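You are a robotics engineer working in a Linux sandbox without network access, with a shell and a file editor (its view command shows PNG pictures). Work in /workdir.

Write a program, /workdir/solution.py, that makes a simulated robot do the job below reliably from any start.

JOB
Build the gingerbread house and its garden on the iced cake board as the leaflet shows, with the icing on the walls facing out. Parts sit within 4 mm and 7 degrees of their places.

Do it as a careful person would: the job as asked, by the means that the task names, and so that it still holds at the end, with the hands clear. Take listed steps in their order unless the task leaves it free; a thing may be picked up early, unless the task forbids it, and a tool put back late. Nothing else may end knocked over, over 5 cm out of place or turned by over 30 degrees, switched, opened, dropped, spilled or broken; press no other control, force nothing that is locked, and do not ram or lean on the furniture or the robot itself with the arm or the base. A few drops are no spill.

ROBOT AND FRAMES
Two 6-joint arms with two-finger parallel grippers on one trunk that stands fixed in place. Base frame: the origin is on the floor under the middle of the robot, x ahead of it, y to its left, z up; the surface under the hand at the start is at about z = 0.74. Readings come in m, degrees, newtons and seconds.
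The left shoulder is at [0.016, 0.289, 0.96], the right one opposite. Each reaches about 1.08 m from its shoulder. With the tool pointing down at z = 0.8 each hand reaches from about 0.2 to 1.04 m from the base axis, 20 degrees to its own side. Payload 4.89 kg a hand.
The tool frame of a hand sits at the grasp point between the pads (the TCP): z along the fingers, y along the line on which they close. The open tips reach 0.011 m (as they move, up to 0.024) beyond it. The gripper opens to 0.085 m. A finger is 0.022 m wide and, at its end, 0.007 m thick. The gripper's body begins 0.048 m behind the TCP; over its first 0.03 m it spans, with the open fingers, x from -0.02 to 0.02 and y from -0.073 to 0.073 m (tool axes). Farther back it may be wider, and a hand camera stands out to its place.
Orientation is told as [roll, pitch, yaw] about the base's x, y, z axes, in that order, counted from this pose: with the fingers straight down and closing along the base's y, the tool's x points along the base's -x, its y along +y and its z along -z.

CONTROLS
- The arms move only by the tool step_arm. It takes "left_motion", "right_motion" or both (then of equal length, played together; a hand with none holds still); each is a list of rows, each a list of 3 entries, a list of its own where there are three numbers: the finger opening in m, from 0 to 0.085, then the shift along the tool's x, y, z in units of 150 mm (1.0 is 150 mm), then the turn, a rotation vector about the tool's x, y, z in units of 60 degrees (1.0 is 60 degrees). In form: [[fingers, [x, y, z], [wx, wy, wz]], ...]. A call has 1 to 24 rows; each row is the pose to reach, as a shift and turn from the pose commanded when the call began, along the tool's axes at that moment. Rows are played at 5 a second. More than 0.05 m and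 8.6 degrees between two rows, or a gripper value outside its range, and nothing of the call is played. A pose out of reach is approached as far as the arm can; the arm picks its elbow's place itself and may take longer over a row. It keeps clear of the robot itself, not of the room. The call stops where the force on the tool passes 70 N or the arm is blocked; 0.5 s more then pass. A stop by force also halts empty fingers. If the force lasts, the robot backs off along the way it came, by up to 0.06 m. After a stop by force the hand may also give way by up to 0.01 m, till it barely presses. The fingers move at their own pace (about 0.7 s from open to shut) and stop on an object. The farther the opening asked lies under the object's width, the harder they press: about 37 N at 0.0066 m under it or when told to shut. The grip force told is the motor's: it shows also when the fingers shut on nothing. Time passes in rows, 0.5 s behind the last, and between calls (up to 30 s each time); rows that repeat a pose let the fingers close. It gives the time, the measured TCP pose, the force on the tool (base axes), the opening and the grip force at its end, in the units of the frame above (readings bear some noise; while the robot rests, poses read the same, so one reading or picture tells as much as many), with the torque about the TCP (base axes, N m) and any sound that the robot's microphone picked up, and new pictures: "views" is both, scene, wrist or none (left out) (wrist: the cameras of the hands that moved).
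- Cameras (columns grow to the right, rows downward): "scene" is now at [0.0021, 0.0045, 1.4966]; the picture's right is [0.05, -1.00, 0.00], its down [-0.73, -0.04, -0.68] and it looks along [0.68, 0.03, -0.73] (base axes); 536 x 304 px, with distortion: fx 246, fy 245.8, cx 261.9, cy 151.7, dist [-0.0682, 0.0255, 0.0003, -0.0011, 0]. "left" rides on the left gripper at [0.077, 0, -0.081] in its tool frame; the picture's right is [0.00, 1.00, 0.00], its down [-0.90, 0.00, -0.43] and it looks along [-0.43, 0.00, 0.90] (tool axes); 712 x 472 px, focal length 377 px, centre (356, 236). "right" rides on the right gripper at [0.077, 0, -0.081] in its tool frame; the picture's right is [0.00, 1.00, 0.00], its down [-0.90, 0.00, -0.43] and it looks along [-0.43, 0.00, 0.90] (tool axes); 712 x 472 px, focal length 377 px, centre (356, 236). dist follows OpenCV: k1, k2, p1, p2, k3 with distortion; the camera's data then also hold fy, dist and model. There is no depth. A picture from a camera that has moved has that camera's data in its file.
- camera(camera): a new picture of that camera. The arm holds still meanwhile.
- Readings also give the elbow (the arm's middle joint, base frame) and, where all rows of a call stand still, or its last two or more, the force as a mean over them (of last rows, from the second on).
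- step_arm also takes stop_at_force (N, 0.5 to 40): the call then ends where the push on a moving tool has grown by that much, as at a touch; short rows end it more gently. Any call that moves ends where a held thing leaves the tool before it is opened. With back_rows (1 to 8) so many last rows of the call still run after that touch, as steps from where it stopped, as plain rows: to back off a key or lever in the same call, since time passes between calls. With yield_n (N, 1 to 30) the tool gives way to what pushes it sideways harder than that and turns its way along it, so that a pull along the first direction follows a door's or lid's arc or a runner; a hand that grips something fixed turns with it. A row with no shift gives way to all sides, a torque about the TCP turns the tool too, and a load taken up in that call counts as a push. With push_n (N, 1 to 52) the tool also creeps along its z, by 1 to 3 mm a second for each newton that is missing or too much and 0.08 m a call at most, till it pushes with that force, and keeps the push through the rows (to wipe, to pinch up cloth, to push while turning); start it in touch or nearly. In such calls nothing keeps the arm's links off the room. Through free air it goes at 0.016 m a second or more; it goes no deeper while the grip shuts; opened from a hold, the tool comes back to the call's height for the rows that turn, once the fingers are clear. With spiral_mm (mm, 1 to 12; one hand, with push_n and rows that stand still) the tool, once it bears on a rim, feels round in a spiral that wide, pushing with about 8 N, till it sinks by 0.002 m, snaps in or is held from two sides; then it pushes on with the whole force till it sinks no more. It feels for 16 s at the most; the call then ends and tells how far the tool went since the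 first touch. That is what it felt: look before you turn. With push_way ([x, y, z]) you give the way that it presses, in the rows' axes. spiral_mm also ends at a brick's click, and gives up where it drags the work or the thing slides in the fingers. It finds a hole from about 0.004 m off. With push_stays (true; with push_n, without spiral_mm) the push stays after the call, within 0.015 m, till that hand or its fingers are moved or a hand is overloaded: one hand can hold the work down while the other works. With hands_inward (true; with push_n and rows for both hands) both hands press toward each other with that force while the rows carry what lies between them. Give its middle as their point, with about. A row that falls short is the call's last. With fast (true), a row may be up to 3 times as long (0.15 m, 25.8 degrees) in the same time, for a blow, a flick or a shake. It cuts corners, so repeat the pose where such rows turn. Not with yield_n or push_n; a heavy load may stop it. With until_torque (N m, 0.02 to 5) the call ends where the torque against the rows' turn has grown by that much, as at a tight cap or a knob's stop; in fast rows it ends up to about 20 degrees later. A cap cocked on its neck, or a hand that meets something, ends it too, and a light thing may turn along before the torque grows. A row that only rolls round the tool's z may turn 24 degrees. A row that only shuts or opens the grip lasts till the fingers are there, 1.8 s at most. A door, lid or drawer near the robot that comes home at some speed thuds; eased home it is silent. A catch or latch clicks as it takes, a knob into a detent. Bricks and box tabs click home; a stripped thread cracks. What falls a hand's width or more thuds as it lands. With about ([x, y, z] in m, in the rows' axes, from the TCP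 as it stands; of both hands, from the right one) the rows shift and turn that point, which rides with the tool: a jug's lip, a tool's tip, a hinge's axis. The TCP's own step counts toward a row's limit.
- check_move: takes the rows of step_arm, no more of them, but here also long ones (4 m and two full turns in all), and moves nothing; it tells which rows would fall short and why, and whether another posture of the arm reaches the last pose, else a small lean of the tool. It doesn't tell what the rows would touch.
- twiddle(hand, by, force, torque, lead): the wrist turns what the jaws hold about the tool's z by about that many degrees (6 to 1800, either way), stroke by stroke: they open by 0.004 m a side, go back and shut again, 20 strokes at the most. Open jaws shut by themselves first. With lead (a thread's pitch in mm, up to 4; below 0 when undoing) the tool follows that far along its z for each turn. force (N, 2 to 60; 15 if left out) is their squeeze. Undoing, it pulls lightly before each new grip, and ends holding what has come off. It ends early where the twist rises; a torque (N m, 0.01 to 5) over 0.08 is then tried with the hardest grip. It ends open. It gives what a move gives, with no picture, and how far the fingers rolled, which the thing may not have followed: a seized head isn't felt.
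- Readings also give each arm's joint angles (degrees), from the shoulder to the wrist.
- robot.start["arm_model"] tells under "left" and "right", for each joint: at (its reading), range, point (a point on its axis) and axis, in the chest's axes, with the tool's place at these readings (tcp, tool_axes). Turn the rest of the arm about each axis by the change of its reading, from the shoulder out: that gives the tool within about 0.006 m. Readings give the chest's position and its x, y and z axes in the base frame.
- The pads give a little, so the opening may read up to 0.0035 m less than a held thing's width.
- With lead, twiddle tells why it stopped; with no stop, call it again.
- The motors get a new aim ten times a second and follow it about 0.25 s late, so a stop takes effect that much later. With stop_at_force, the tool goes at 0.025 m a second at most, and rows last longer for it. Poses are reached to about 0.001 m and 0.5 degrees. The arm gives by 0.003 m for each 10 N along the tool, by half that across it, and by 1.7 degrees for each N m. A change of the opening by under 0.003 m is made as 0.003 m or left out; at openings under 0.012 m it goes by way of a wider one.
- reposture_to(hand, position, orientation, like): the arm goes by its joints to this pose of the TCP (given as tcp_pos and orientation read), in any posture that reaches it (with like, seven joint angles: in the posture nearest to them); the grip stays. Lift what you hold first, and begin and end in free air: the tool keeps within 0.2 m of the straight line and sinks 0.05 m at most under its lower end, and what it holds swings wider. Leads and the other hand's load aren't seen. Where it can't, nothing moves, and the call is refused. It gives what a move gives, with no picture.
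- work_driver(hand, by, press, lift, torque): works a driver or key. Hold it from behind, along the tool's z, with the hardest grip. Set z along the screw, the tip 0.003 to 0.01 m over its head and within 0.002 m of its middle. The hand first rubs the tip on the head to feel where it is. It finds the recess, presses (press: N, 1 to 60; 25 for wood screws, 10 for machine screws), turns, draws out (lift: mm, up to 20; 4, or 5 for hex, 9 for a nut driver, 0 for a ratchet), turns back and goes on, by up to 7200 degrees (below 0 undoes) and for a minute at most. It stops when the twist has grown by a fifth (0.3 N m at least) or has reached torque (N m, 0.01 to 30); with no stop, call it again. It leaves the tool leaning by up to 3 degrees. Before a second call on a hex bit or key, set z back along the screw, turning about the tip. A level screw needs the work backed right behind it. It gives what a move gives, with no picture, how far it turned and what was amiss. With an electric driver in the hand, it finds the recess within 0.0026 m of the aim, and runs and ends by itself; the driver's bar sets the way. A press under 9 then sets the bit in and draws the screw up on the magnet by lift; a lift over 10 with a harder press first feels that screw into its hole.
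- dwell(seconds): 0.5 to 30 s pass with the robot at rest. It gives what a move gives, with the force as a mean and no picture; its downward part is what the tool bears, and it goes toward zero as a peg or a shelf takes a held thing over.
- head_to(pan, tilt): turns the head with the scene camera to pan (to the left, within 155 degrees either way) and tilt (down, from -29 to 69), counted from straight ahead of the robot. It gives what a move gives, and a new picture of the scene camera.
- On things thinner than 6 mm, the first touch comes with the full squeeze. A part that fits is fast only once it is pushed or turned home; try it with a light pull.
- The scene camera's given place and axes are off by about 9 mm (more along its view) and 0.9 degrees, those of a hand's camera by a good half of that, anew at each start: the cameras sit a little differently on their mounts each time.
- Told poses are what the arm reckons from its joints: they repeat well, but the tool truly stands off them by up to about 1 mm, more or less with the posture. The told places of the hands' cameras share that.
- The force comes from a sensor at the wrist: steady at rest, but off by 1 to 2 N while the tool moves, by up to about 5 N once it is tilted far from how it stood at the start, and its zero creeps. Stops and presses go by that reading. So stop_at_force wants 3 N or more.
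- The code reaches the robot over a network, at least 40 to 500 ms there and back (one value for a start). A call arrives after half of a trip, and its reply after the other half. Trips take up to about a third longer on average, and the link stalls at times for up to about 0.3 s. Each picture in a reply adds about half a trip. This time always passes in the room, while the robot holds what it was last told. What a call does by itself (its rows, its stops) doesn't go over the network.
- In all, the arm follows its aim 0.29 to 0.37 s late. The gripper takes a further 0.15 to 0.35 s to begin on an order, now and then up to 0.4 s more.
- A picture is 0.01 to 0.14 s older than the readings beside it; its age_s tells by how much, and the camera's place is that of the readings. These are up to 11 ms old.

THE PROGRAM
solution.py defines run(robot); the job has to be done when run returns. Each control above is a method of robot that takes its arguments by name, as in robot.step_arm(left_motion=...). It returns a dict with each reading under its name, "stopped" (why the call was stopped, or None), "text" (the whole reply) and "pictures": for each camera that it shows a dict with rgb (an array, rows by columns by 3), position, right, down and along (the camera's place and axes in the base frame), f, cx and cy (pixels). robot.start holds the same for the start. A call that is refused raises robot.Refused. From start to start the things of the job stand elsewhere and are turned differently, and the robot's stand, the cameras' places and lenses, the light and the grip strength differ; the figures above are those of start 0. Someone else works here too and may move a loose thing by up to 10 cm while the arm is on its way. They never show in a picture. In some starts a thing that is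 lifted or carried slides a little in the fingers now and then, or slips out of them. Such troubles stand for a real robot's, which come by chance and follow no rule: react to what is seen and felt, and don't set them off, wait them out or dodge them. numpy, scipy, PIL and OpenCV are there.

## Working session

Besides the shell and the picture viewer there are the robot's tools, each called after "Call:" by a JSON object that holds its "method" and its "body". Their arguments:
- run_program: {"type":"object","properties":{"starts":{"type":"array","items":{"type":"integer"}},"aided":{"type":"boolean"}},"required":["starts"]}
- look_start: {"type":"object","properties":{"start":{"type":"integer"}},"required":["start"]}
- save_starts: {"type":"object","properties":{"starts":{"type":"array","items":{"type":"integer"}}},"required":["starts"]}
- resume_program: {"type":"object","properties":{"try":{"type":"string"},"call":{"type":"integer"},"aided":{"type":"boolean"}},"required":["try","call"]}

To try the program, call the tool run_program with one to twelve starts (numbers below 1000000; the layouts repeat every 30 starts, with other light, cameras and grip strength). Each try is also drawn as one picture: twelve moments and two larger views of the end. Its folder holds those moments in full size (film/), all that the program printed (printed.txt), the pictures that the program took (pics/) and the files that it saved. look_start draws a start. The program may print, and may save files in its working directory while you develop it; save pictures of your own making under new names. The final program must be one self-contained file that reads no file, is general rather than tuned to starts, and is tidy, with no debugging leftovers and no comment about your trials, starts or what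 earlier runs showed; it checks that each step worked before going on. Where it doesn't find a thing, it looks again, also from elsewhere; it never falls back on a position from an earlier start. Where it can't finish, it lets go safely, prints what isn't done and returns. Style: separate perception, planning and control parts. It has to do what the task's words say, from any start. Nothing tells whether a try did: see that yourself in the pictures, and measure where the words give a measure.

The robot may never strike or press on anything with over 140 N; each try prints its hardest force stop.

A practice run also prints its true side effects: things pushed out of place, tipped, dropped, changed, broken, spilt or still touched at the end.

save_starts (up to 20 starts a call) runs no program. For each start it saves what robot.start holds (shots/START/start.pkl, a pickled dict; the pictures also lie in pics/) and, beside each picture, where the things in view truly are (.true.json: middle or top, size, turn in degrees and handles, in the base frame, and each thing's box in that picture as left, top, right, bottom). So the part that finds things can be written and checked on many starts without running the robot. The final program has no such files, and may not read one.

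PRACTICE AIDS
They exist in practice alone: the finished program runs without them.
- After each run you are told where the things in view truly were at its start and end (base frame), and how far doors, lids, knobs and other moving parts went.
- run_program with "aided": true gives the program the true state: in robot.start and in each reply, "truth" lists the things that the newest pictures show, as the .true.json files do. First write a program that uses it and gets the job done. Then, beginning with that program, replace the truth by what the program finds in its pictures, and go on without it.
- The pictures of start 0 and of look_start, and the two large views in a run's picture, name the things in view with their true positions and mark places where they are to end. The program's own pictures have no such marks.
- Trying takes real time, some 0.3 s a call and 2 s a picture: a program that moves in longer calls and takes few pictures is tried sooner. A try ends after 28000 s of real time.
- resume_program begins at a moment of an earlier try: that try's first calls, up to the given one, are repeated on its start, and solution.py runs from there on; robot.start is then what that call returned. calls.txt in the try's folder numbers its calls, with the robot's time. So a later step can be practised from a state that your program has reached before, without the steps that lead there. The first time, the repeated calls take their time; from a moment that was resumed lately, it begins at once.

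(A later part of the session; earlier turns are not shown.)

View /workdir/v/m0.png

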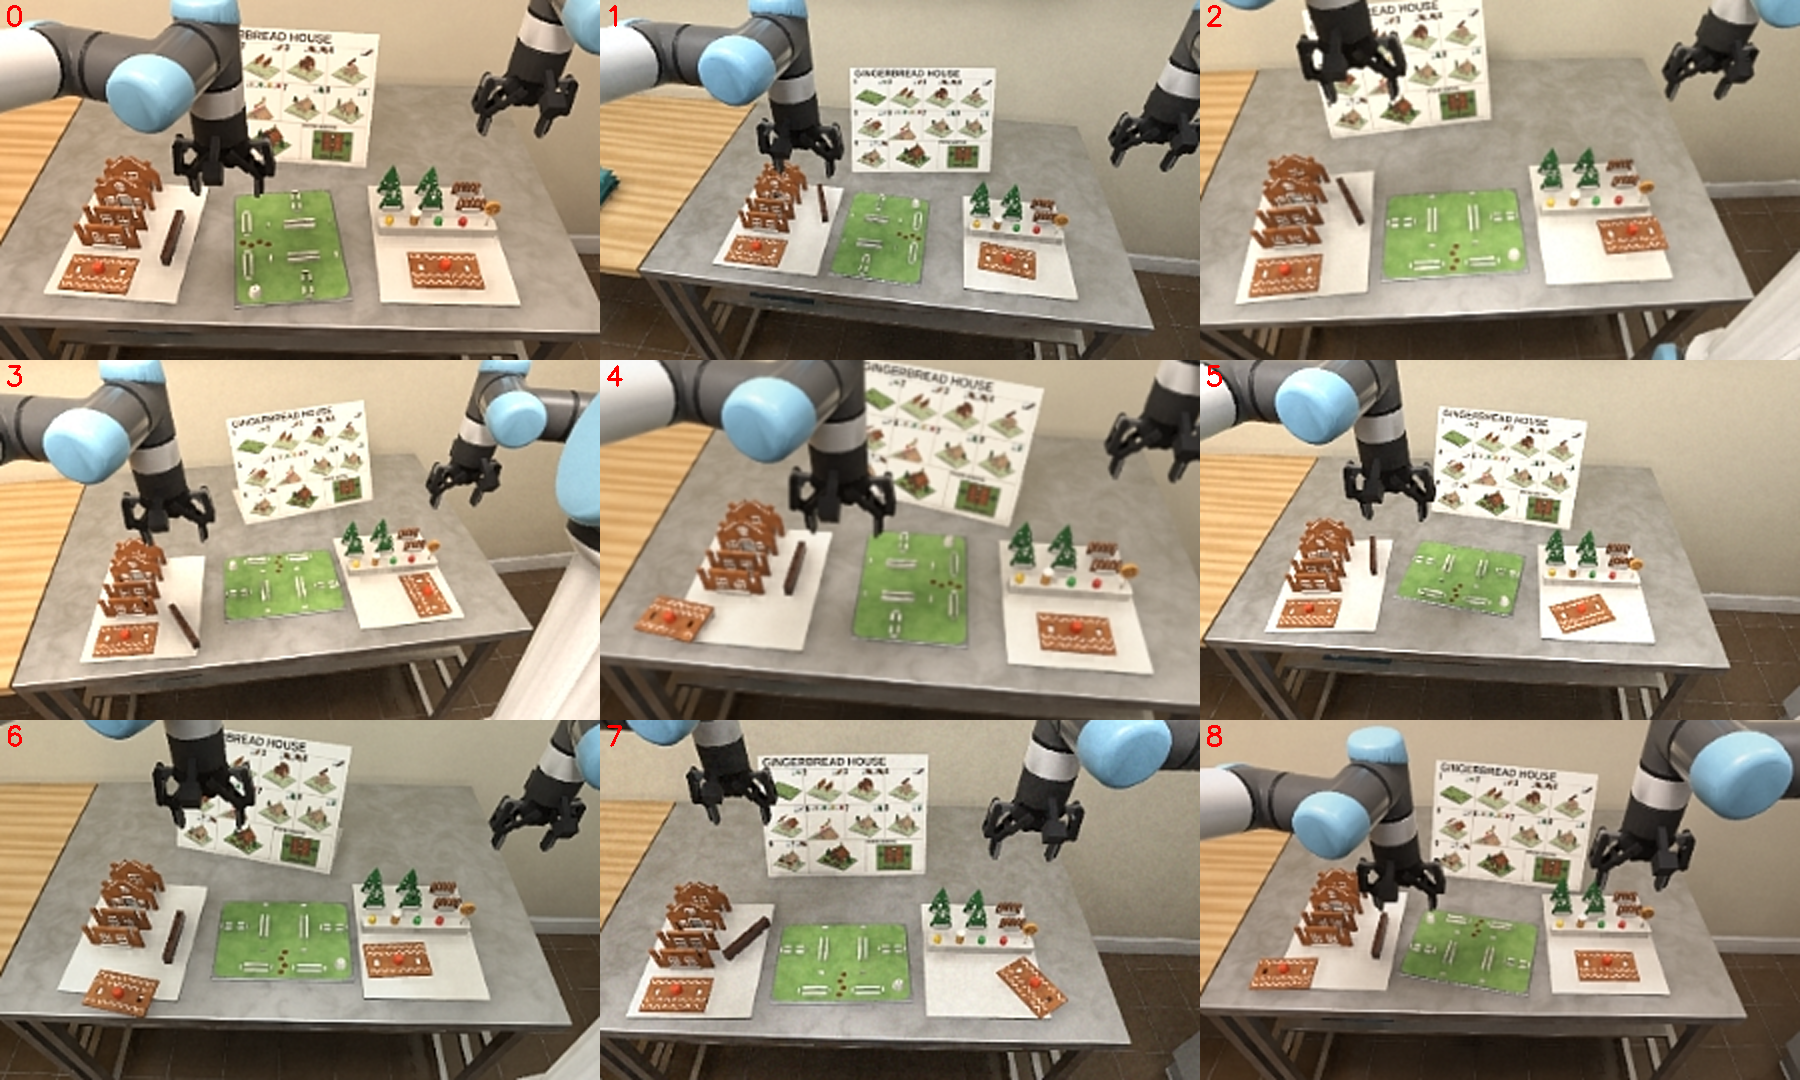

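```bash
cd /workdir && cat > dev/q.py <<'E'
import pickle, cv2, numpy as np
d=pickle.load(open('shots/0/start.pkl','rb'))
def ray(p,u,v):
    K=np.array([[p['f'],0,p['cx']],[0,p.get('fy',p['f']),p['cy']],[0,0,1]])
    x=cv2.undistortPoints(np.array([[[u,v]]],float),K,np.array(p.get('dist',np.zeros(5))))[0,0]
    return x[0]*np.array(p['right'])+x[1]*np.array(p['down'])+np.array(p['along'])
p=d['pictures']['scene']
for u,v in [(303,123),(255,121)]:
    r=ray(p,u,v); print(p['position']+r*(0.745-p['position'][2])/r[2])
r=ray(p,310,57); 
for x in (0.9,0.95,1.0): print(p['position']+r*(x-p['position'][0])/r[0])
p=d['pictures']['left']
for u,v in [(470,437),(180,430)]:
    r=ray(p,u,v); print(p['position']+r*(0.745-p['position'][2])/r[2])
p=d['pictures']['right']
for u,v in [(712,350),(572,342)]:
    r=ray(p,u,v); print(p['position']+r*(0.745-p['position'][2])/r[2])
E
python3 dev/q.py
```

```text
[ 0.89117111 -0.14280487  0.745     ]
[0.89356237 0.08290626 0.745     ]
[ 0.9        -0.13216879  1.06556074]
[ 0.95       -0.13977926  1.04155811]
[ 1.         -0.14738972  1.01755548]
[0.92124251 0.26301273 0.745     ]
[ 0.90748199 -0.11323134  0.745     ]
[0.91796295 0.12161183 0.745     ]
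[ 0.90530838 -0.06147228  0.745     ]
```

```bash
cd /workdir && cat > dev/base.py <<'E'
import numpy as np, cv2, pickle
from scipy.spatial.transform import Rotation as Rot
R0=np.diag([-1.,1,-1])
def ori(r,p,y): return Rot.from_euler('xyz',[r,p,y],degrees=True).as_matrix()@R0
CAM=np.array([0.077,0,-0.081])
class Arm:
    def __init__(s,robot,h):
        s.r=robot; s.h=h; s.sync(robot.start); s.open=0.085
    def sync(s,d):
        s.p=np.array(d[s.h+'_tcp_pos']); s.R=ori(*d[s.h+'_orientation'])
    def move(s,p=None,R=None,op=None,step=0.04,hold=0,**kw):
        p=s.p if p is None else np.array(p,float); R=s.R if R is None else R
        if op is not None: s.open=op
        w=Rot.from_matrix(s.R.T@R).as_rotvec(); d=p-s.p
        n=int(max(1,np.ceil(np.linalg.norm(d)/step),np.ceil(np.degrees(np.linalg.norm(w))/8)))
        if n>20:
            s.move(s.p+d/2,s.R@Rot.from_rotvec(w/2).as_matrix(),step=step)
            return s.move(p,R,step=step,hold=hold,**kw)
        rows=[[s.open,list(s.R.T@d*min(k,n)/n/0.15),list(np.degrees(w)*min(k,n)/n/60)] for k in range(1,n+1+hold)]
        o=s.r.step_arm(**{s.h+'_motion':rows},**kw)
        s.p,s.R=p,R
        if o['stopped']: print('STOP',o['stopped']); s.sync(o)
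        return o
    def look(s,cam,R,name):
        o=s.move(np.array(cam)-R@CAM,R,hold=2,views='wrist')
        print(name,np.round(s.p,4),o[s.h+'_tcp_pos'],o[s.h+'_orientation'],o[s.h+'_joint angles'])
        pickle.dump(o,open(name+'.pkl','wb'))
        return o
E
cat dev/base.py > solution.py; cat >> solution.py <<'E'
def run(robot):
    L=Arm(robot,'left'); R=Arm(robot,'right')
    o=L.look([0.62,0.04,1.03],ori(0,-48,0),'leaf')
    print(o['text']); print([k for k in o])
    k=0
    for z,x in ((1.05,0.77),(0.96,0.74),(0.89,0.72)):
        for y in (0.12,-0.04):
            L.look([x,y,z],ori(0,-50,0),f'leaf{k}'); k+=1
    L.move([0.55,0.2,1.05],ori(0,0,0))
E
```

```text
(no output)
```

Call:
{"method": "run_program", "body": {"starts": [0], "aided": true}}

```text
start 0: the program ran to its end; ended at 20 s after 8 calls; force stops 0; side effects: none; picture: runs/004_start0/film.png
truly, at the start (base frame, m): iced cake board middle [0.659, 0.027, 0.752], turned -173.0 degrees; side wall middle [0.634, 0.385, 0.781], turned -93.0 degrees; side wall middle [0.684, 0.382, 0.781], turned -93.0 degrees; door gable middle [0.743, 0.379, 0.799], turned -93.0 degrees; window gable middle [0.803, 0.376, 0.799], turned -93.0 degrees; roof panel middle [0.561, 0.389, 0.761], turned -93.0 degrees; roof panel middle [0.59, -0.28, 0.761], turned -90.0 degrees; chocolate ridge bar middle [0.652, 0.259, 0.763], turned -93.0 degrees; gumdrop middle [0.695, -0.33, 0.777], turned -90.0 degrees; gumdrop middle [0.695, -0.18, 0.777], turned -90.0 degrees; gumdrop middle [0.695, -0.28, 0.777], turned -90.0 degrees; wafer chimney middle [0.695, -0.23, 0.785], turned -90.0 degrees; swirl lollipop middle [0.696, -0.38, 0.794], turned -90.0 degrees; low tree half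 middle [0.76, -0.195, 0.78], turned -90.0 degrees; tall tree half middle [0.81, -0.195, 0.789], turned -90.0 degrees; low tree half middle [0.76, -0.28, 0.78], turned -90.0 degrees
truly, at the end (base frame, m): iced cake board middle [0.659, 0.027, 0.752], turned -173.0 degrees; side wall middle [0.634, 0.385, 0.781], turned -93.0 degrees; side wall middle [0.684, 0.382, 0.781], turned -93.0 degrees; door gable middle [0.743, 0.379, 0.799], turned -93.0 degrees; window gable middle [0.803, 0.376, 0.799], turned -93.0 degrees; roof panel middle [0.561, 0.389, 0.761], turned -93.0 degrees; roof panel middle [0.59, -0.28, 0.761], turned -90.0 degrees; chocolate ridge bar middle [0.652, 0.259, 0.763], turned -93.0 degrees; gumdrop middle [0.695, -0.33, 0.777], turned -90.0 degrees; gumdrop middle [0.695, -0.18, 0.777], turned -90.0 degrees; gumdrop middle [0.695, -0.28, 0.777], turned -90.0 degrees; wafer chimney middle [0.695, -0.23, 0.785], turned -90.0 degrees; swirl lollipop middle [0.696, -0.38, 0.794], turned -90.0 degrees; low tree half middle [0.76, -0.195, 0.78], turned -90.0 degrees; tall tree half middle [0.81, -0.195, 0.789], turned -90.0 degrees; low tree half middle [0.76, -0.28, 0.78], turned -90.0 degrees
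leaf [0.7317 0.04   1.033 ] [0.7309, 0.0403, 1.0328] [0.2, -48.0, 0.0] [25.3, 28.7, 0.0, 93.5, 167.3, 108.6, 17.5]
time_s: 2.6
left_tcp_pos: [0.7309, 0.0403, 1.0328]
left_orientation: [0.2, -48.0, 0.0]
left_force: [-1.2, -0.5, -0.5]
left_mean force: [-0.56, -1.04, 0.66]
left_moment: [0.04, -0.21, 0.06]
left_opening: 0.0852
left_gripper_force: 0.1
left_joint angles: [25.3, 28.7, 0.0, 93.5, 167.3, 108.6, 17.5]
left_elbow: [0.241, 0.326, 1.3331]
right_tcp_pos: [0.6562, -0.3363, 1.0379]
right_orientation: [-0.1, 0.2, 0.2]
right_force: [0.2, -0.2, 0.1]
right_mean force: [0.05, -0.14, 0.05]
right_moment: [0.04, 0.02, 0.0]
right_opening: 0.0852
right_gripper_force: 0.0
right_joint angles: [-4.8, 14.5, 0.0, 89.0, 103.3, 90.1, -5.0]
right_elbow: [0.167, -0.422, 1.371]
left joints allow a turn about the tool's z of: [190.0, -150.0]
chest position: [-0.0001, -0.0001, 0.9601]
chest axes: [[1.0, 0.0, 0.0], [0.0, 1.0, 0.0], [0.0, 0.0, 1.0]]
head pan, tilt: [2.9, 47.2]
['stopped', 'text', 'time_s', 'left_tcp_pos', 'left_orientation', 'left_force', 'left_mean force', 'left_moment', 'left_opening', 'left_gripper_force', 'left_joint angles', 'left_elbow', 'right_tcp_pos', 'right_orientation', 'right_force', 'right_mean force', 'right_moment', 'right_opening', 'right_gripper_force', 'right_joint angles', 'right_elbow', "left joints allow a turn about the tool's z of", 'chest position', 'chest axes', 'head pan, tilt', 'truth', 'pictures']
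leaf0 [0.8815 0.12   1.0569] [0.8817, 0.1198, 1.0567] [0.1, -49.9, -0.1] [14.3, 38.6, 0.0, 74.7, 162.3, 100.9, 9.2]
leaf1 [ 0.8815 -0.04    1.0569] [0.8812, -0.0402, 1.0566] [0.2, -49.9, -0.2] [26.1, 49.8, 0.0, 54.1, 150.8, 109.7, 17.4]
leaf2 [0.8515 0.12   0.9669] [0.8514, 0.1199, 0.9668] [0.1, -50.0, -0.1] [14.9, 41.4, 0.0, 84.8, 175.2, 101.4, 9.6]
leaf3 [ 0.8515 -0.04    0.9669] [0.851, -0.0402, 0.9667] [0.2, -49.9, -0.2] [27.1, 51.1, 0.0, 65.8, 163.5, 110.5, 18.1]
leaf4 [0.8315 0.12   0.8969] [0.8315, 0.1201, 0.8967] [0.1, -50.0, -0.1] [15.4, 45.7, 0.0, 89.8, 184.4, 101.8, 9.9]
leaf5 [ 0.8315 -0.04    0.8969] [0.8314, -0.0407, 0.8967] [0.2, -50.0, -0.1] [27.8, 54.4, 0.0, 71.1, 171.9, 111.0, 18.7]
```

```bash
cd /workdir && ls -R runs/004_start0; cat runs/004_start0/calls.txt | cut -c1-300; cat > dev/sh.py <<'E'
import sys,pickle,cv2,numpy as np
# usage: sh.py out scale cols files... (rotated 180 for hand cameras)
out,sc,cols=sys.argv[1],float(sys.argv[2]),int(sys.argv[3])
ims=[]
for f in sys.argv[4:]:
    crop=None
    if '@' in f: f,c=f.split('@'); crop=list(map(int,c.split(',')))
    im=cv2.imread(f)
    if crop: im=im[crop[1]:crop[3],crop[0]:crop[2]]
    if 'left' in f or 'right' in f: im=im[::-1,::-1]
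    im=cv2.resize(im,None,fx=sc,fy=sc,interpolation=cv2.INTER_CUBIC if sc>=1 else cv2.INTER_AREA)
    cv2.putText(im,f.split('/')[-1][:-4],(3,14),0,0.5,(0,0,255),1)
    ims.append(im)
H=max(i.shape[0] for i in ims);W=max(i.shape[1] for i in ims)
ims=[cv2.copyMakeBorder(i,0,H-i.shape[0],0,W-i.shape[1],0) for i in ims]
while len(ims)%cols: ims.append(np.zeros_like(ims[0]))
cv2.imwrite(out,np.vstack([np.hstack(ims[i:i+cols]) for i in range(0,len(ims),cols)]))
E
P=runs/004_start0/pics; python3 dev/sh.py v/a.png 2.5 1 $P/001_left.png
```

```text
runs/004_start0:
calls.txt
film
film.png
leaf.pkl
leaf0.pkl
leaf1.pkl
leaf2.pkl
leaf3.pkl
leaf4.pkl
leaf5.pkl
pics
printed.txt
solution.py

runs/004_start0/film:
00_0s.png
01_0s.png
02_5s.png
03_5s.png
04_5s.png
05_12s.png
06_12s.png
07_20s.png
08_20s.png
09_20s.png
10_20s.png
11_20s.png

runs/004_start0/pics:
000_left.json
000_left.png
000_right.json
000_right.png
000_scene.json
000_scene.png
001_left.json
001_left.png
002_left.json
002_left.png
004_left.json
004_left.png
005_left.json
005_left.png
006_left.json
006_left.png
008_left.json
008_left.png
009_left.json
009_left.png
1 2.6 s step_arm
2 5.1 s step_arm
3 7.3 s step_arm
4 9.8 s step_arm
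5 12.0 s step_arm
6 14.4 s step_arm
7 16.7 s step_arm
8 19.9 s step_arm
```

View /workdir/v/a.png

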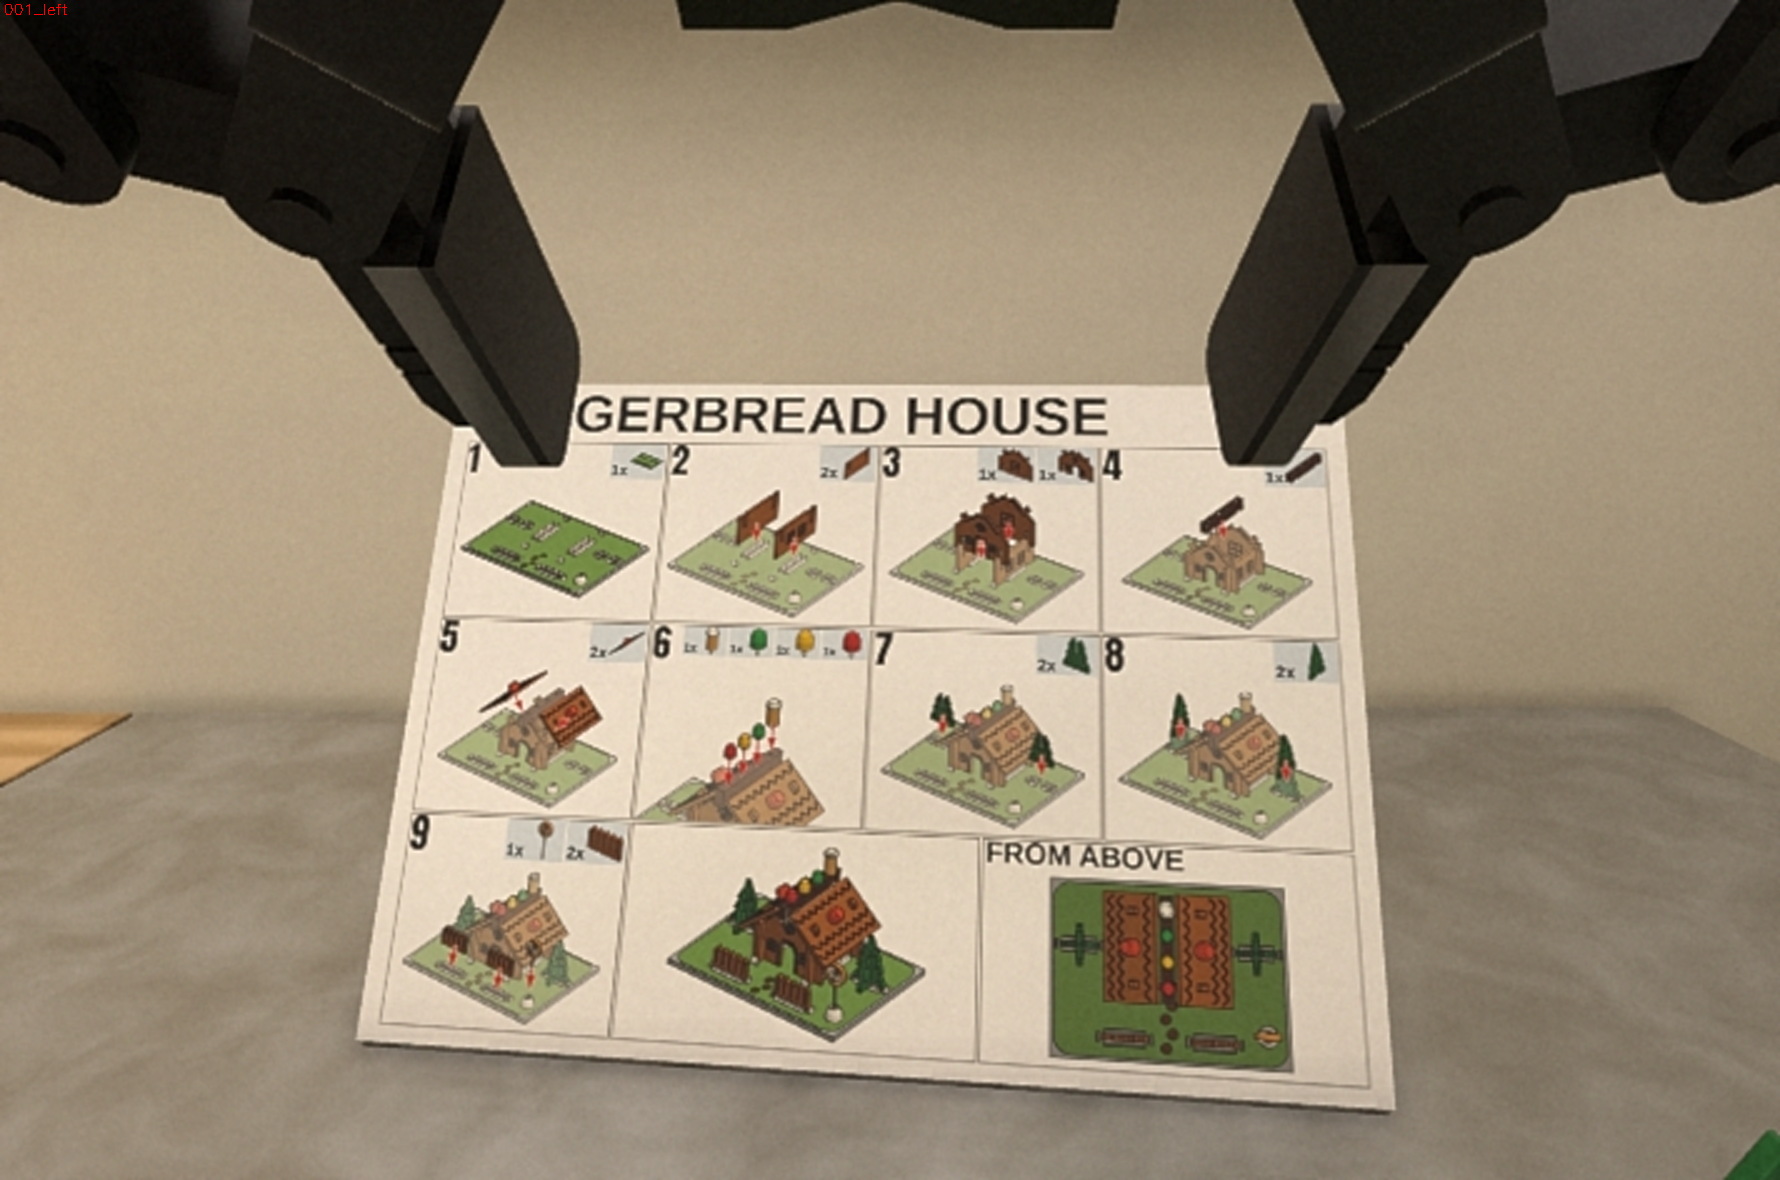

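View /workdir/runs/004_start0/film.png

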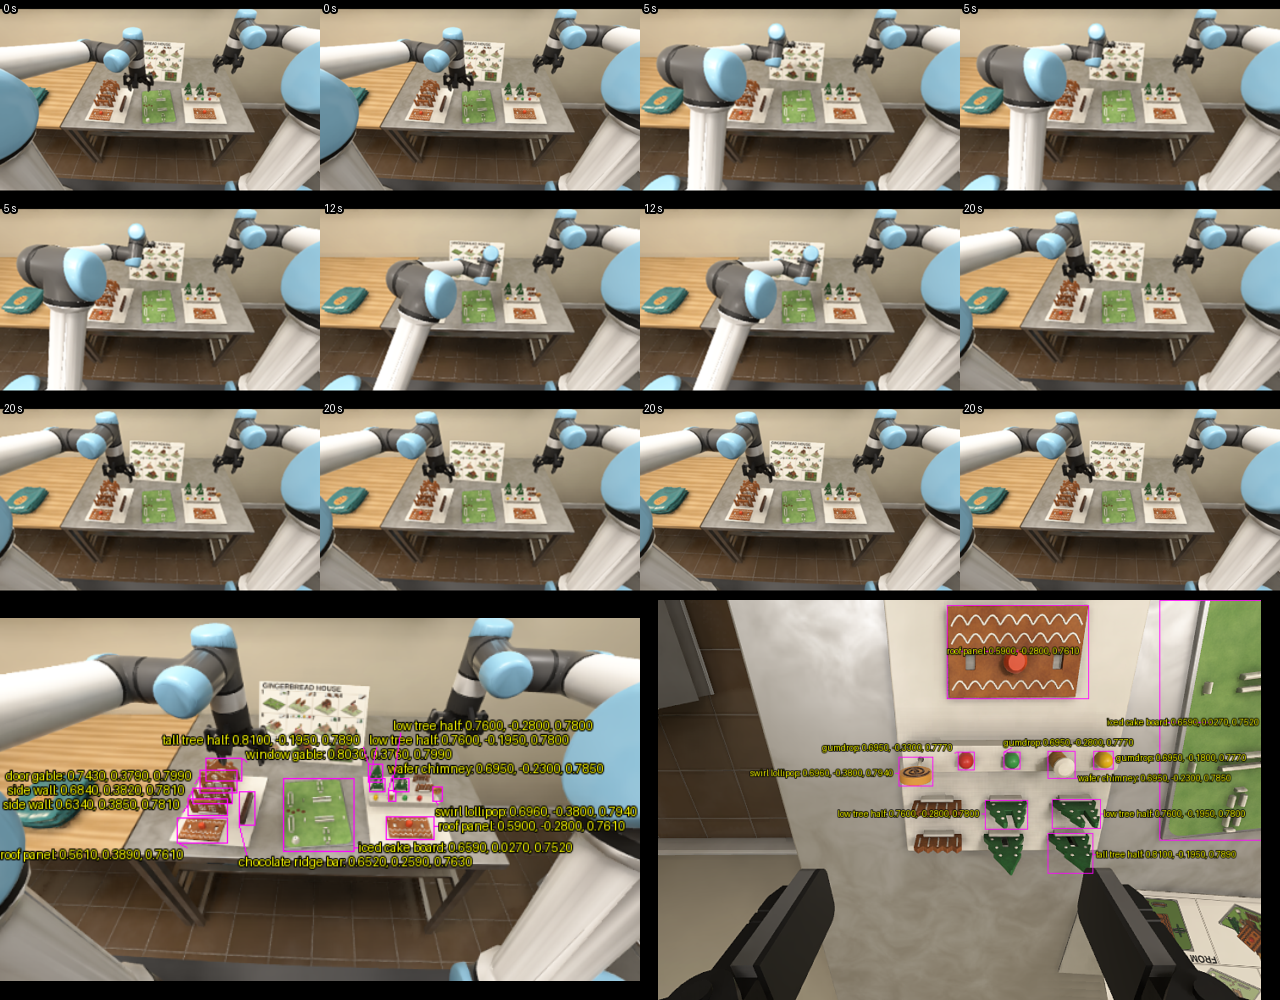

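```bash
cd /workdir && P=runs/004_start0/pics; python3 dev/sh.py v/a.png 2.6 1 $P/005_left.png@0,0,712,400; python3 dev/sh.py v/b.png 2.6 1 $P/006_left.png@0,0,712,400;  python3 dev/sh.py v/c.png 2.6 1 $P/009_left.png@0,0,712,400; python3 dev/sh.py v/d.png 2.6 1 $P/008_left.png@0,0,712,400
```

```text
(no output)
```

View /workdir/v/a.png

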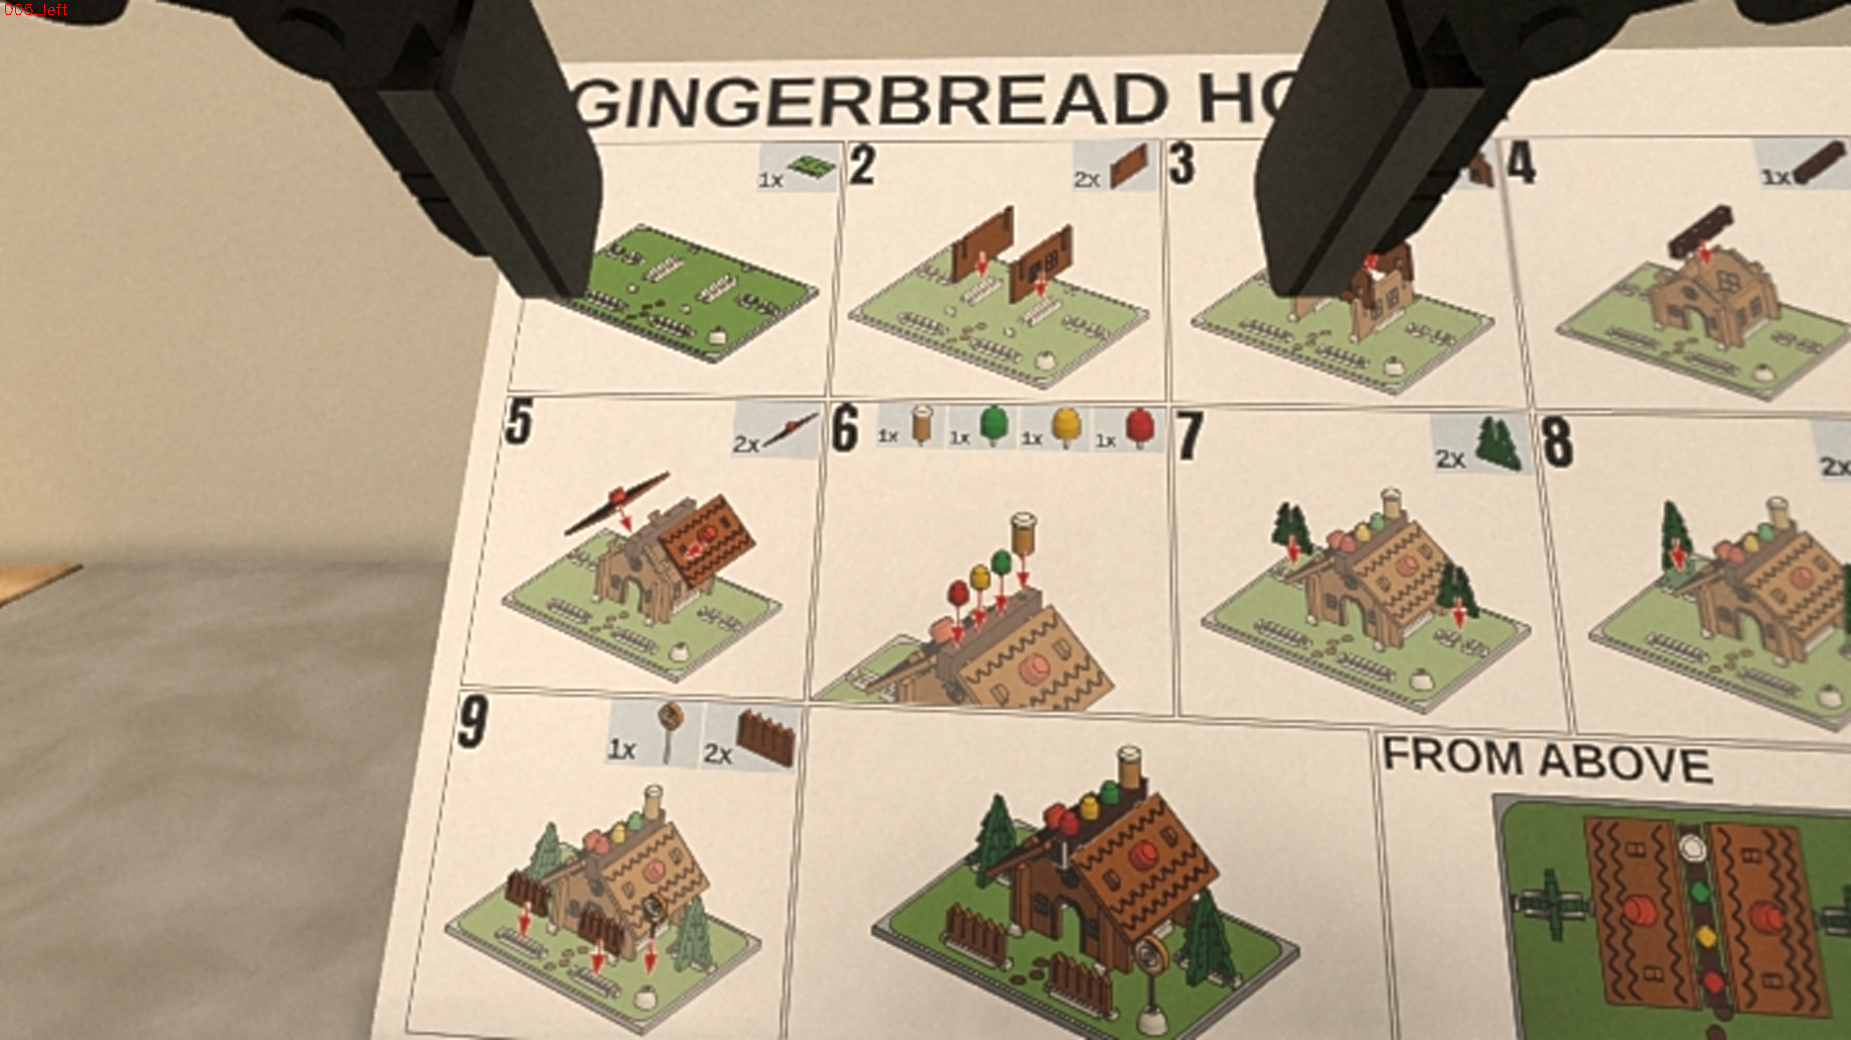

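View /workdir/v/c.png

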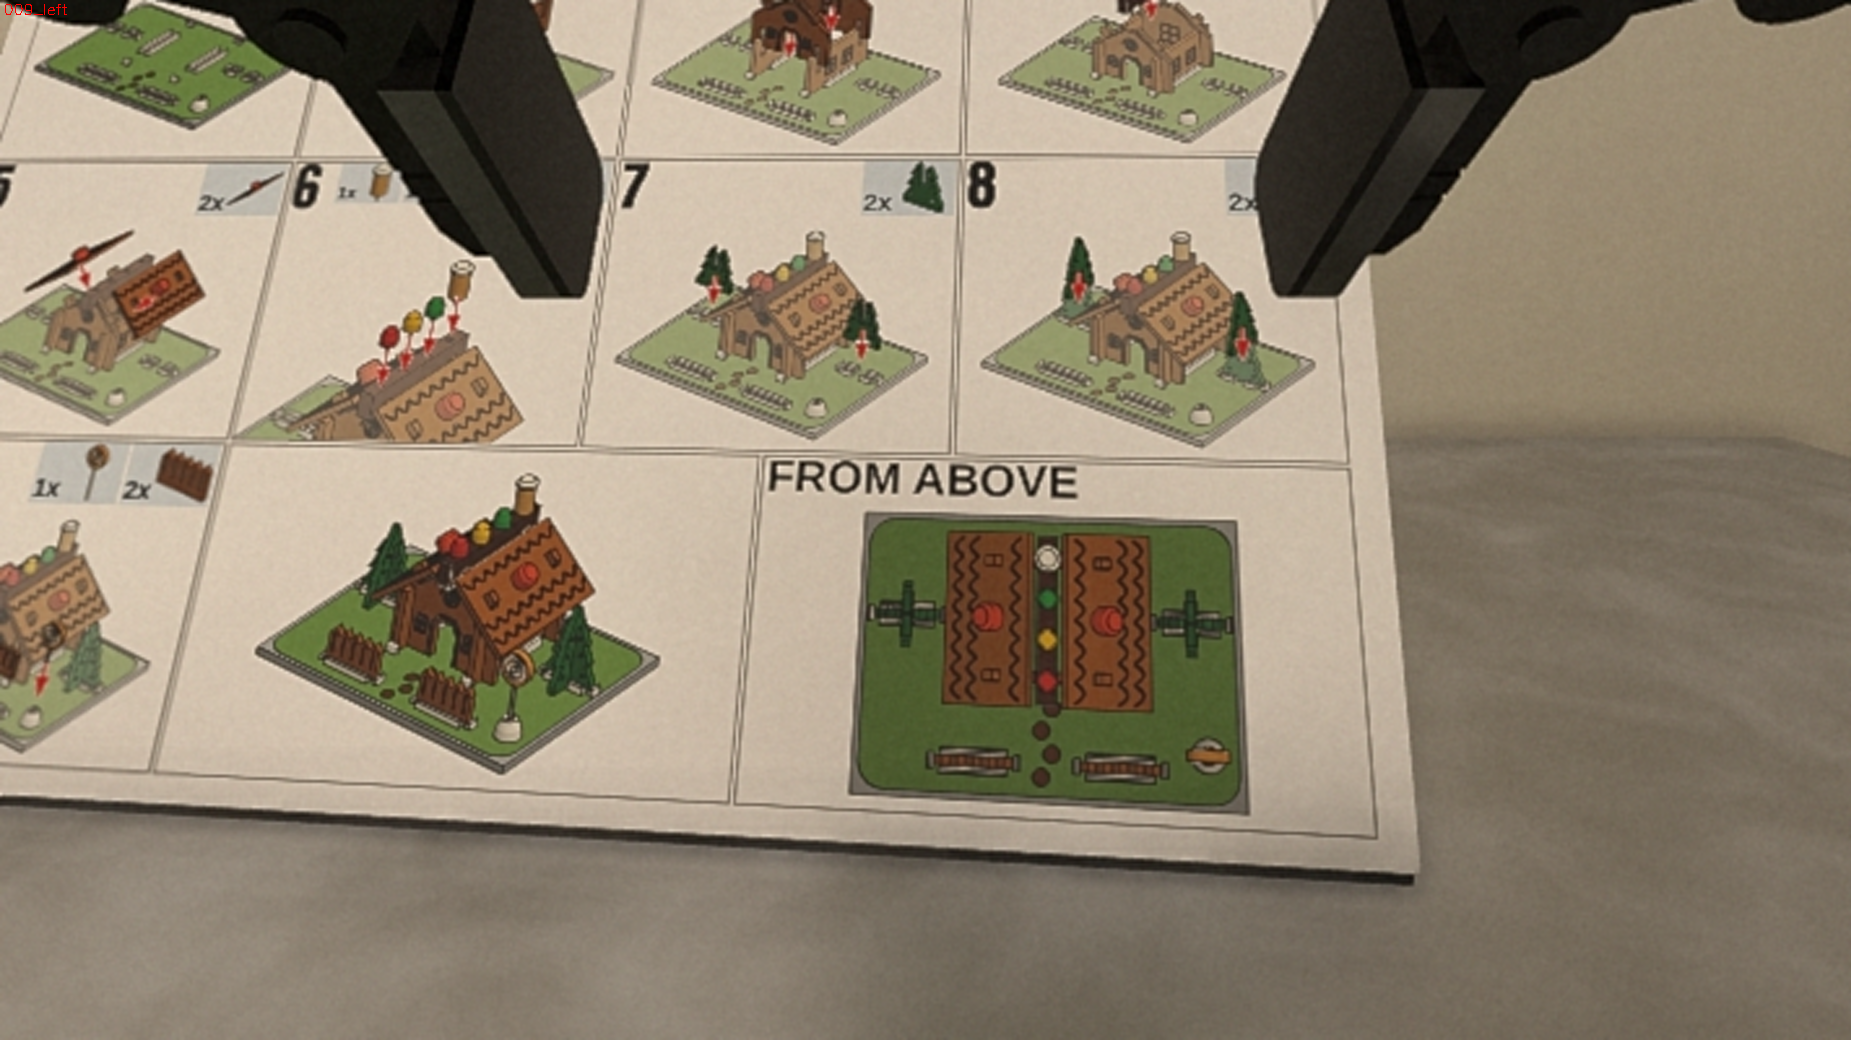

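```bash
cd /workdir && cat >> dev/base.py <<'E'
ALONG=np.array([-0.4305,0,0.9026])
def view(A,target,dist,yaw,pitch,name,roll=0):
    R=ori(roll,pitch,yaw)
    return A.look(np.array(target)-R@ALONG*dist,R,name)
E
cat dev/base.py > solution.py; cat >> solution.py <<'E'
def run(robot):
    L=Arm(robot,'left'); R=Arm(robot,'right')
    R.move([0.5,-0.5,1.05],ori(0,0,0))
    B=np.array([0.659,0.027,0.75])
    for A,n in ((L,'L'),(R,'R')):
        k=0
        for yaw,pitch,dist,off in [(0,10,0.30,0.04),(0,-15,0.28,0.04),(0,35,0.28,0.04),(60,10,0.26,0.04),(120,10,0.26,0.04),(60,-10,0.26,0.04),(-60,10,0.26,0.04),(-120,10,0.26,0.04),(-83,25,0.25,0.03)]:
            view(A,B+off*np.array([np.cos(np.radians(yaw)),np.sin(np.radians(yaw)),0]),dist,yaw,pitch,f'b{n}{k}'); k+=1
        if n=='L':
            for dx,dy in [(-0.08,0.05),(-0.08,-0.05),(0.02,-0.04),(0.02,0.05),(0.11,0.05),(0.11,-0.03)]:
                view(A,B+[dx,dy,0],0.16,7,20,f'b{n}{k}'); k+=1
            A.move(A.p+[0,0,0.15])
            k=0
            for t,d,yaw,pitch in [((0.66,0.36,0.76),0.3,0,0),((0.76,0.37,0.78),0.26,0,0),((0.76,0.37,0.78),0.24,0,35),((0.70,0.40,0.78),0.25,90,10),((0.58,0.39,0.76),0.21,0,20),((0.66,0.25,0.76),0.22,-90,20)]:
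                view(A,t,d,yaw,pitch,f'r{n}{k}'); k+=1
            A.move([0.5,0.5,1.05],ori(0,0,0))
        else:
            k=0
            for t,d,yaw,pitch in [((0.72,-0.28,0.76),0.3,0,0),((0.79,-0.28,0.78),0.22,0,-15),((0.79,-0.28,0.78),0.22,0,35),((0.75,-0.31,0.78),0.22,-90,10),((0.75,-0.25,0.78),0.22,90,10),((0.61,-0.28,0.76),0.17,0,20)]:
                view(A,t,d,yaw,pitch,f'r{n}{k}'); k+=1
E
```

```text
(no output)
```

Call:
{"method": "run_program", "body": {"starts": [0], "aided": true}}

```text
start 0: the program ran to its end; ended at 119 s after 40 calls; force stops 0; side effects: none; picture: runs/005_start0/film.png
truly, at the start (base frame, m): iced cake board middle [0.659, 0.027, 0.752], turned -173.0 degrees; side wall middle [0.634, 0.385, 0.781], turned -93.0 degrees; side wall middle [0.684, 0.382, 0.781], turned -93.0 degrees; door gable middle [0.743, 0.379, 0.799], turned -93.0 degrees; window gable middle [0.803, 0.376, 0.799], turned -93.0 degrees; roof panel middle [0.561, 0.389, 0.761], turned -93.0 degrees; roof panel middle [0.59, -0.28, 0.761], turned -90.0 degrees; chocolate ridge bar middle [0.652, 0.259, 0.763], turned -93.0 degrees; gumdrop middle [0.695, -0.33, 0.777], turned -90.0 degrees; gumdrop middle [0.695, -0.18, 0.777], turned -90.0 degrees; gumdrop middle [0.695, -0.28, 0.777], turned -90.0 degrees; wafer chimney middle [0.695, -0.23, 0.785], turned -90.0 degrees; swirl lollipop middle [0.696, -0.38, 0.794], turned -90.0 degrees; low tree half middle [0.76, -0.195, 0.78], turned -90.0 degrees; tall tree half middle [0.81, -0.195, 0.789], turned -90.0 degrees; low tree half middle [0.76, -0.28, 0.78], turned -90.0 degrees
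truly, at the end (base frame, m): iced cake board middle [0.659, 0.027, 0.752], turned -173.0 degrees; side wall middle [0.634, 0.385, 0.781], turned -93.0 degrees; side wall middle [0.684, 0.382, 0.781], turned -93.0 degrees; door gable middle [0.743, 0.379, 0.799], turned -93.0 degrees; window gable middle [0.803, 0.376, 0.799], turned -93.0 degrees; roof panel middle [0.561, 0.389, 0.761], turned -93.0 degrees; roof panel middle [0.59, -0.28, 0.761], turned -90.0 degrees; chocolate ridge bar middle [0.652, 0.259, 0.763], turned -93.0 degrees; gumdrop middle [0.695, -0.33, 0.777], turned -90.0 degrees; gumdrop middle [0.695, -0.28, 0.777], turned -90.0 degrees; wafer chimney middle [0.695, -0.23, 0.785], turned -90.0 degrees; low tree half middle [0.76, -0.195, 0.78], turned -90.0 degrees; tall tree half middle [0.81, -0.195, 0.789], turned -90.0 degrees; tall tree half middle [0.81, -0.28, 0.789], turned -90.0 degrees; trimmings board middle [0.675, -0.28, 0.757], turned -90.0 degrees; biscuit board middle [0.667, 0.348, 0.751], turned -93.0 degrees
-0.0001, 0.8106] [-0.7, 13.4, 6.8] [18.9, 66.8, 0.0, 32.2, 87.2, 83.5, 25.2]
rL0 [0.6078 0.36   0.9498] [0.5835, 0.3597, 0.9298] [-0.1, -6.8, 0.1] [-8.7, 7.9, 0.0, 116.7, 131.2, 88.8, -8.5]
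rL1 [0.7251 0.37   0.9337] [0.7025, 0.3695, 0.9275] [-0.1, -6.7, 0.1] [-7.9, 22.5, 0.0, 97.5, 126.7, 89.0, -7.7]
rL2 [0.8162 0.37   0.9062] [0.7959, 0.3697, 0.9111] [0.0, 28.3, 0.2] [-5.7, 58.3, 0.0, 33.5, 63.5, 92.6, -4.9]
rL3 [0.7    0.395  0.9278] [0.6785, 0.3948, 0.9187] [-6.8, 10.0, 88.7] [-14.8, 20.0, 0.0, 102.5, 126.4, 78.6, 75.0]
rL4 [0.6045 0.39   0.8666] [0.5911, 0.3897, 0.8465] [-0.1, 13.1, -0.1] [-10.3, 23.3, 0.0, 105.5, 115.9, 92.3, -10.1]
rL5 [0.66   0.2264 0.8765] [0.6446, 0.2256, 0.8633] [7.4, 19.8, -87.4] [14.0, 28.6, 0.0, 100.5, 130.7, 111.0, -75.0]
bR0 [0.6806 0.027  0.946 ] [0.6807, 0.0268, 0.9454] [0.0, 10.0, 0.0] [24.4, 45.3, 0.0, 53.4, 89.5, 85.9, 24.0]
bR1 [0.6125 0.027  0.9046] [0.6127, 0.027, 0.9045] [0.1, -15.0, 0.1] [30.7, 31.1, 0.0, 91.0, 135.2, 97.5, 29.7]
bR2 [0.7618 0.027  0.9156] [0.7309, 0.0266, 0.9146] [0.1, 24.3, -0.4] [21.4, 72.8, 0.0, 4.2, 54.3, 81.2, 20.0]
bR3 [0.6751 0.055  0.9074] [0.6468, 0.0541, 0.8896] [-8.9, 4.7, 58.8] [31.9, 42.2, 0.0, 69.7, 111.9, 100.0, -27.2]
bR4 [0.6429 0.055  0.9074] [0.6154, 0.0543, 0.8835] [-9.2, 15.0, 117.9] [35.2, 37.4, 0.0, 82.6, 127.6, 105.9, -85.0]
bR5 [0.6485 0.0087 0.8953] [0.6227, 0.0087, 0.8726] [-9.1, -15.1, 61.9] [25.9, 31.6, 0.0, 97.8, 147.0, 88.7, -34.6]
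bR6 [ 0.6751 -0.001   0.9074] [0.6469, -0.0015, 0.8892] [8.9, 4.8, -59.0] [22.8, 33.4, 0.0, 87.6, 129.1, 84.1, 82.6]
bR7 [ 0.6429 -0.001   0.9074] [0.6152, -0.0012, 0.8835] [9.3, 15.1, -118.1] [25.4, 29.3, 0.0, 99.7, 146.6, 88.7, 145.0]
bR8 [ 0.6667 -0.0359  0.894 ] [0.6412, -0.037, 0.8751] [11.3, 23.3, -78.4] [14.5, 30.2, 0.0, 100.9, 144.5, 67.8, 97.9]
rR0 [ 0.6678 -0.28    0.9498] [0.6315, -0.2809, 0.929] [0.2, -10.4, -0.3] [0.5, 14.6, 0.0, 109.9, 134.9, 89.9, 0.8]
rR1 [ 0.7425 -0.28    0.889 ] [0.7155, -0.2809, 0.8833] [0.1, -25.3, -0.3] [0.6, 26.5, 0.0, 109.3, 161.0, 90.3, 0.8]
rR2 [ 0.8429 -0.28    0.8865] [0.8151, -0.2807, 0.8989] [0.0, 24.5, 0.0] [0.3, 61.5, 0.0, 28.8, 65.8, 89.8, 0.3]
rR3 [ 0.75   -0.313   0.8989] [0.7213, -0.3137, 0.8947] [10.6, 10.0, -88.3] [-6.6, 26.4, 0.0, 99.1, 134.8, 78.8, 83.6]
rR4 [ 0.75   -0.247   0.8989] [0.7214, -0.248, 0.8944] [-10.6, 9.8, 88.0] [7.3, 30.2, 0.0, 93.0, 132.1, 101.3, -82.5]
rR5 [ 0.6384 -0.28    0.8268] [0.625, -0.2802, 0.8036] [-0.1, 9.6, -0.1] [0.6, 31.1, 0.0, 101.5, 122.9, 90.0, 0.7]
```

```bash
cd /workdir && head -16 runs/005_start0/printed.txt; cat > dev/shp.py <<'E'
import sys,pickle,cv2,numpy as np
# usage: shp.py out scale cols pkl[:cam][@crop] ...
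out,sc,cols=sys.argv[1],float(sys.argv[2]),int(sys.argv[3])
ims=[]
for f in sys.argv[4:]:
    crop=None;cam=None
    if '@' in f: f,c=f.split('@'); crop=list(map(int,c.split(',')))
    if ':' in f: f,cam=f.split(':')
    ps=pickle.load(open(f,'rb'))['pictures']
    im=(ps[cam] if cam else list(ps.values())[0])['rgb'][:,:,::-1]
    if crop: im=im[crop[1]:crop[3],crop[0]:crop[2]]
    im=cv2.resize(im,None,fx=sc,fy=sc,interpolation=cv2.INTER_CUBIC if sc>=1 else cv2.INTER_AREA)
    cv2.putText(im,f.split('/')[-1][:-4],(3,14),0,0.5,(0,0,255),1)
    ims.append(im)
H=max(i.shape[0] for i in ims);W=max(i.shape[1] for i in ims)
ims=[cv2.copyMakeBorder(i,0,H-i.shape[0],0,W-i.shape[1],0) for i in ims]
while len(ims)%cols: ims.append(np.zeros_like(ims[0]))
cv2.imwrite(out,np.vstack([np.hstack(ims[i:i+cols]) for i in range(0,len(ims),cols)]))
E
P=runs/005_start0; python3 dev/shp.py v/a.png 1.35 2 $P/bL9.pkl $P/bL10.pkl $P/bL13.pkl $P/bL8.pkl;  python3 dev/shp.py v/b.png 1.35 2 $P/rL1.pkl $P/rL2.pkl $P/rL4.pkl $P/rL5.pkl; python3 dev/shp.py v/c.png 1.35 2 $P/rR1.pkl $P/rR2.pkl $P/rR3.pkl $P/rR5.pkl
```

```text
bL0 [0.6806 0.027  0.946 ] [0.6802, 0.0269, 0.9462] [0.0, 10.1, 0.0] [20.7, 40.6, 0.0, 61.4, 92.5, 86.5, 20.4]
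bL1 [0.6125 0.027  0.9046] [0.6127, 0.0269, 0.9045] [-0.1, -15.1, 0.0] [26.4, 27.1, 0.0, 97.6, 138.3, 96.6, 25.6]
bL2 [0.7618 0.027  0.9156] [0.7416, 0.0268, 0.9143] [-0.1, 28.2, -0.1] [17.6, 72.9, 0.0, 4.2, 50.0, 81.7, 15.5]
bL3 [0.6751 0.055  0.9074] [0.6562, 0.0548, 0.8961] [-6.2, 6.8, 59.1] [17.6, 31.3, 0.0, 88.7, 124.5, 82.0, 77.4]
bL4 [0.6429 0.055  0.9074] [0.624, 0.0546, 0.892] [-6.1, 13.5, 119.0] [19.9, 26.3, 0.0, 101.4, 141.9, 85.8, 140.1]
bL5 [0.6485 0.0087 0.8953] [0.6312, 0.0087, 0.8806] [-5.8, -13.4, 61.1] [29.4, 34.7, 0.0, 86.8, 127.3, 103.4, 89.1]
bL6 [ 0.6751 -0.001   0.9074] [0.656, -0.0009, 0.8959] [5.8, 6.8, -59.0] [27.5, 39.7, 0.0, 72.4, 109.3, 98.5, -31.7]
bL7 [ 0.6429 -0.001   0.9074] [0.6244, -0.0007, 0.8922] [5.9, 13.3, -118.9] [30.4, 34.0, 0.0, 86.0, 125.7, 103.4, -89.9]
bL8 [ 0.6667 -0.0359  0.894 ] [0.6493, -0.0356, 0.8815] [7.3, 23.8, -80.0] [34.4, 48.5, 0.0, 59.3, 96.1, 112.0, -44.9]
bL9 [0.6081 0.0806 0.8068] [0.6019, 0.0805, 0.7884] [-0.8, 13.4, 6.9] [17.6, 38.8, 0.0, 90.2, 117.0, 83.8, 23.9]
bL10 [ 0.6081 -0.0194  0.8068] [0.601, -0.0196, 0.7882] [-0.7, 13.4, 6.9] [25.3, 44.8, 0.0, 79.1, 112.9, 82.3, 31.5]
bL11 [ 0.7081 -0.0094  0.8068] [0.7009, -0.0097, 0.7993] [-0.8, 13.5, 6.9] [21.6, 54.0, 0.0, 59.3, 101.8, 83.0, 27.8]
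bL12 [0.7081 0.0806 0.8068] [0.7007, 0.0804, 0.7997] [-0.8, 13.4, 6.9] [15.3, 48.2, 0.0, 70.4, 106.4, 84.2, 21.7]
bL13 [0.7981 0.0806 0.8068] [0.7898, 0.0806, 0.81] [-0.8, 13.5, 6.9] [13.7, 59.6, 0.0, 46.4, 93.6, 84.6, 20.1]
bL14 [7.981e-01 6.000e-04 8.068e-01] [0.7896, -0.0001, 0.8106] [-0.7, 13.4, 6.8] [18.9, 66.8, 0.0, 32.2, 87.2, 83.5, 25.2]
rL0 [0.6078 0.36   0.9498] [0.5835, 0.3597, 0.9298] [-0.1, -6.8, 0.1] [-8.7, 7.9, 0.0, 116.7, 131.2, 88.8, -8.5]
```

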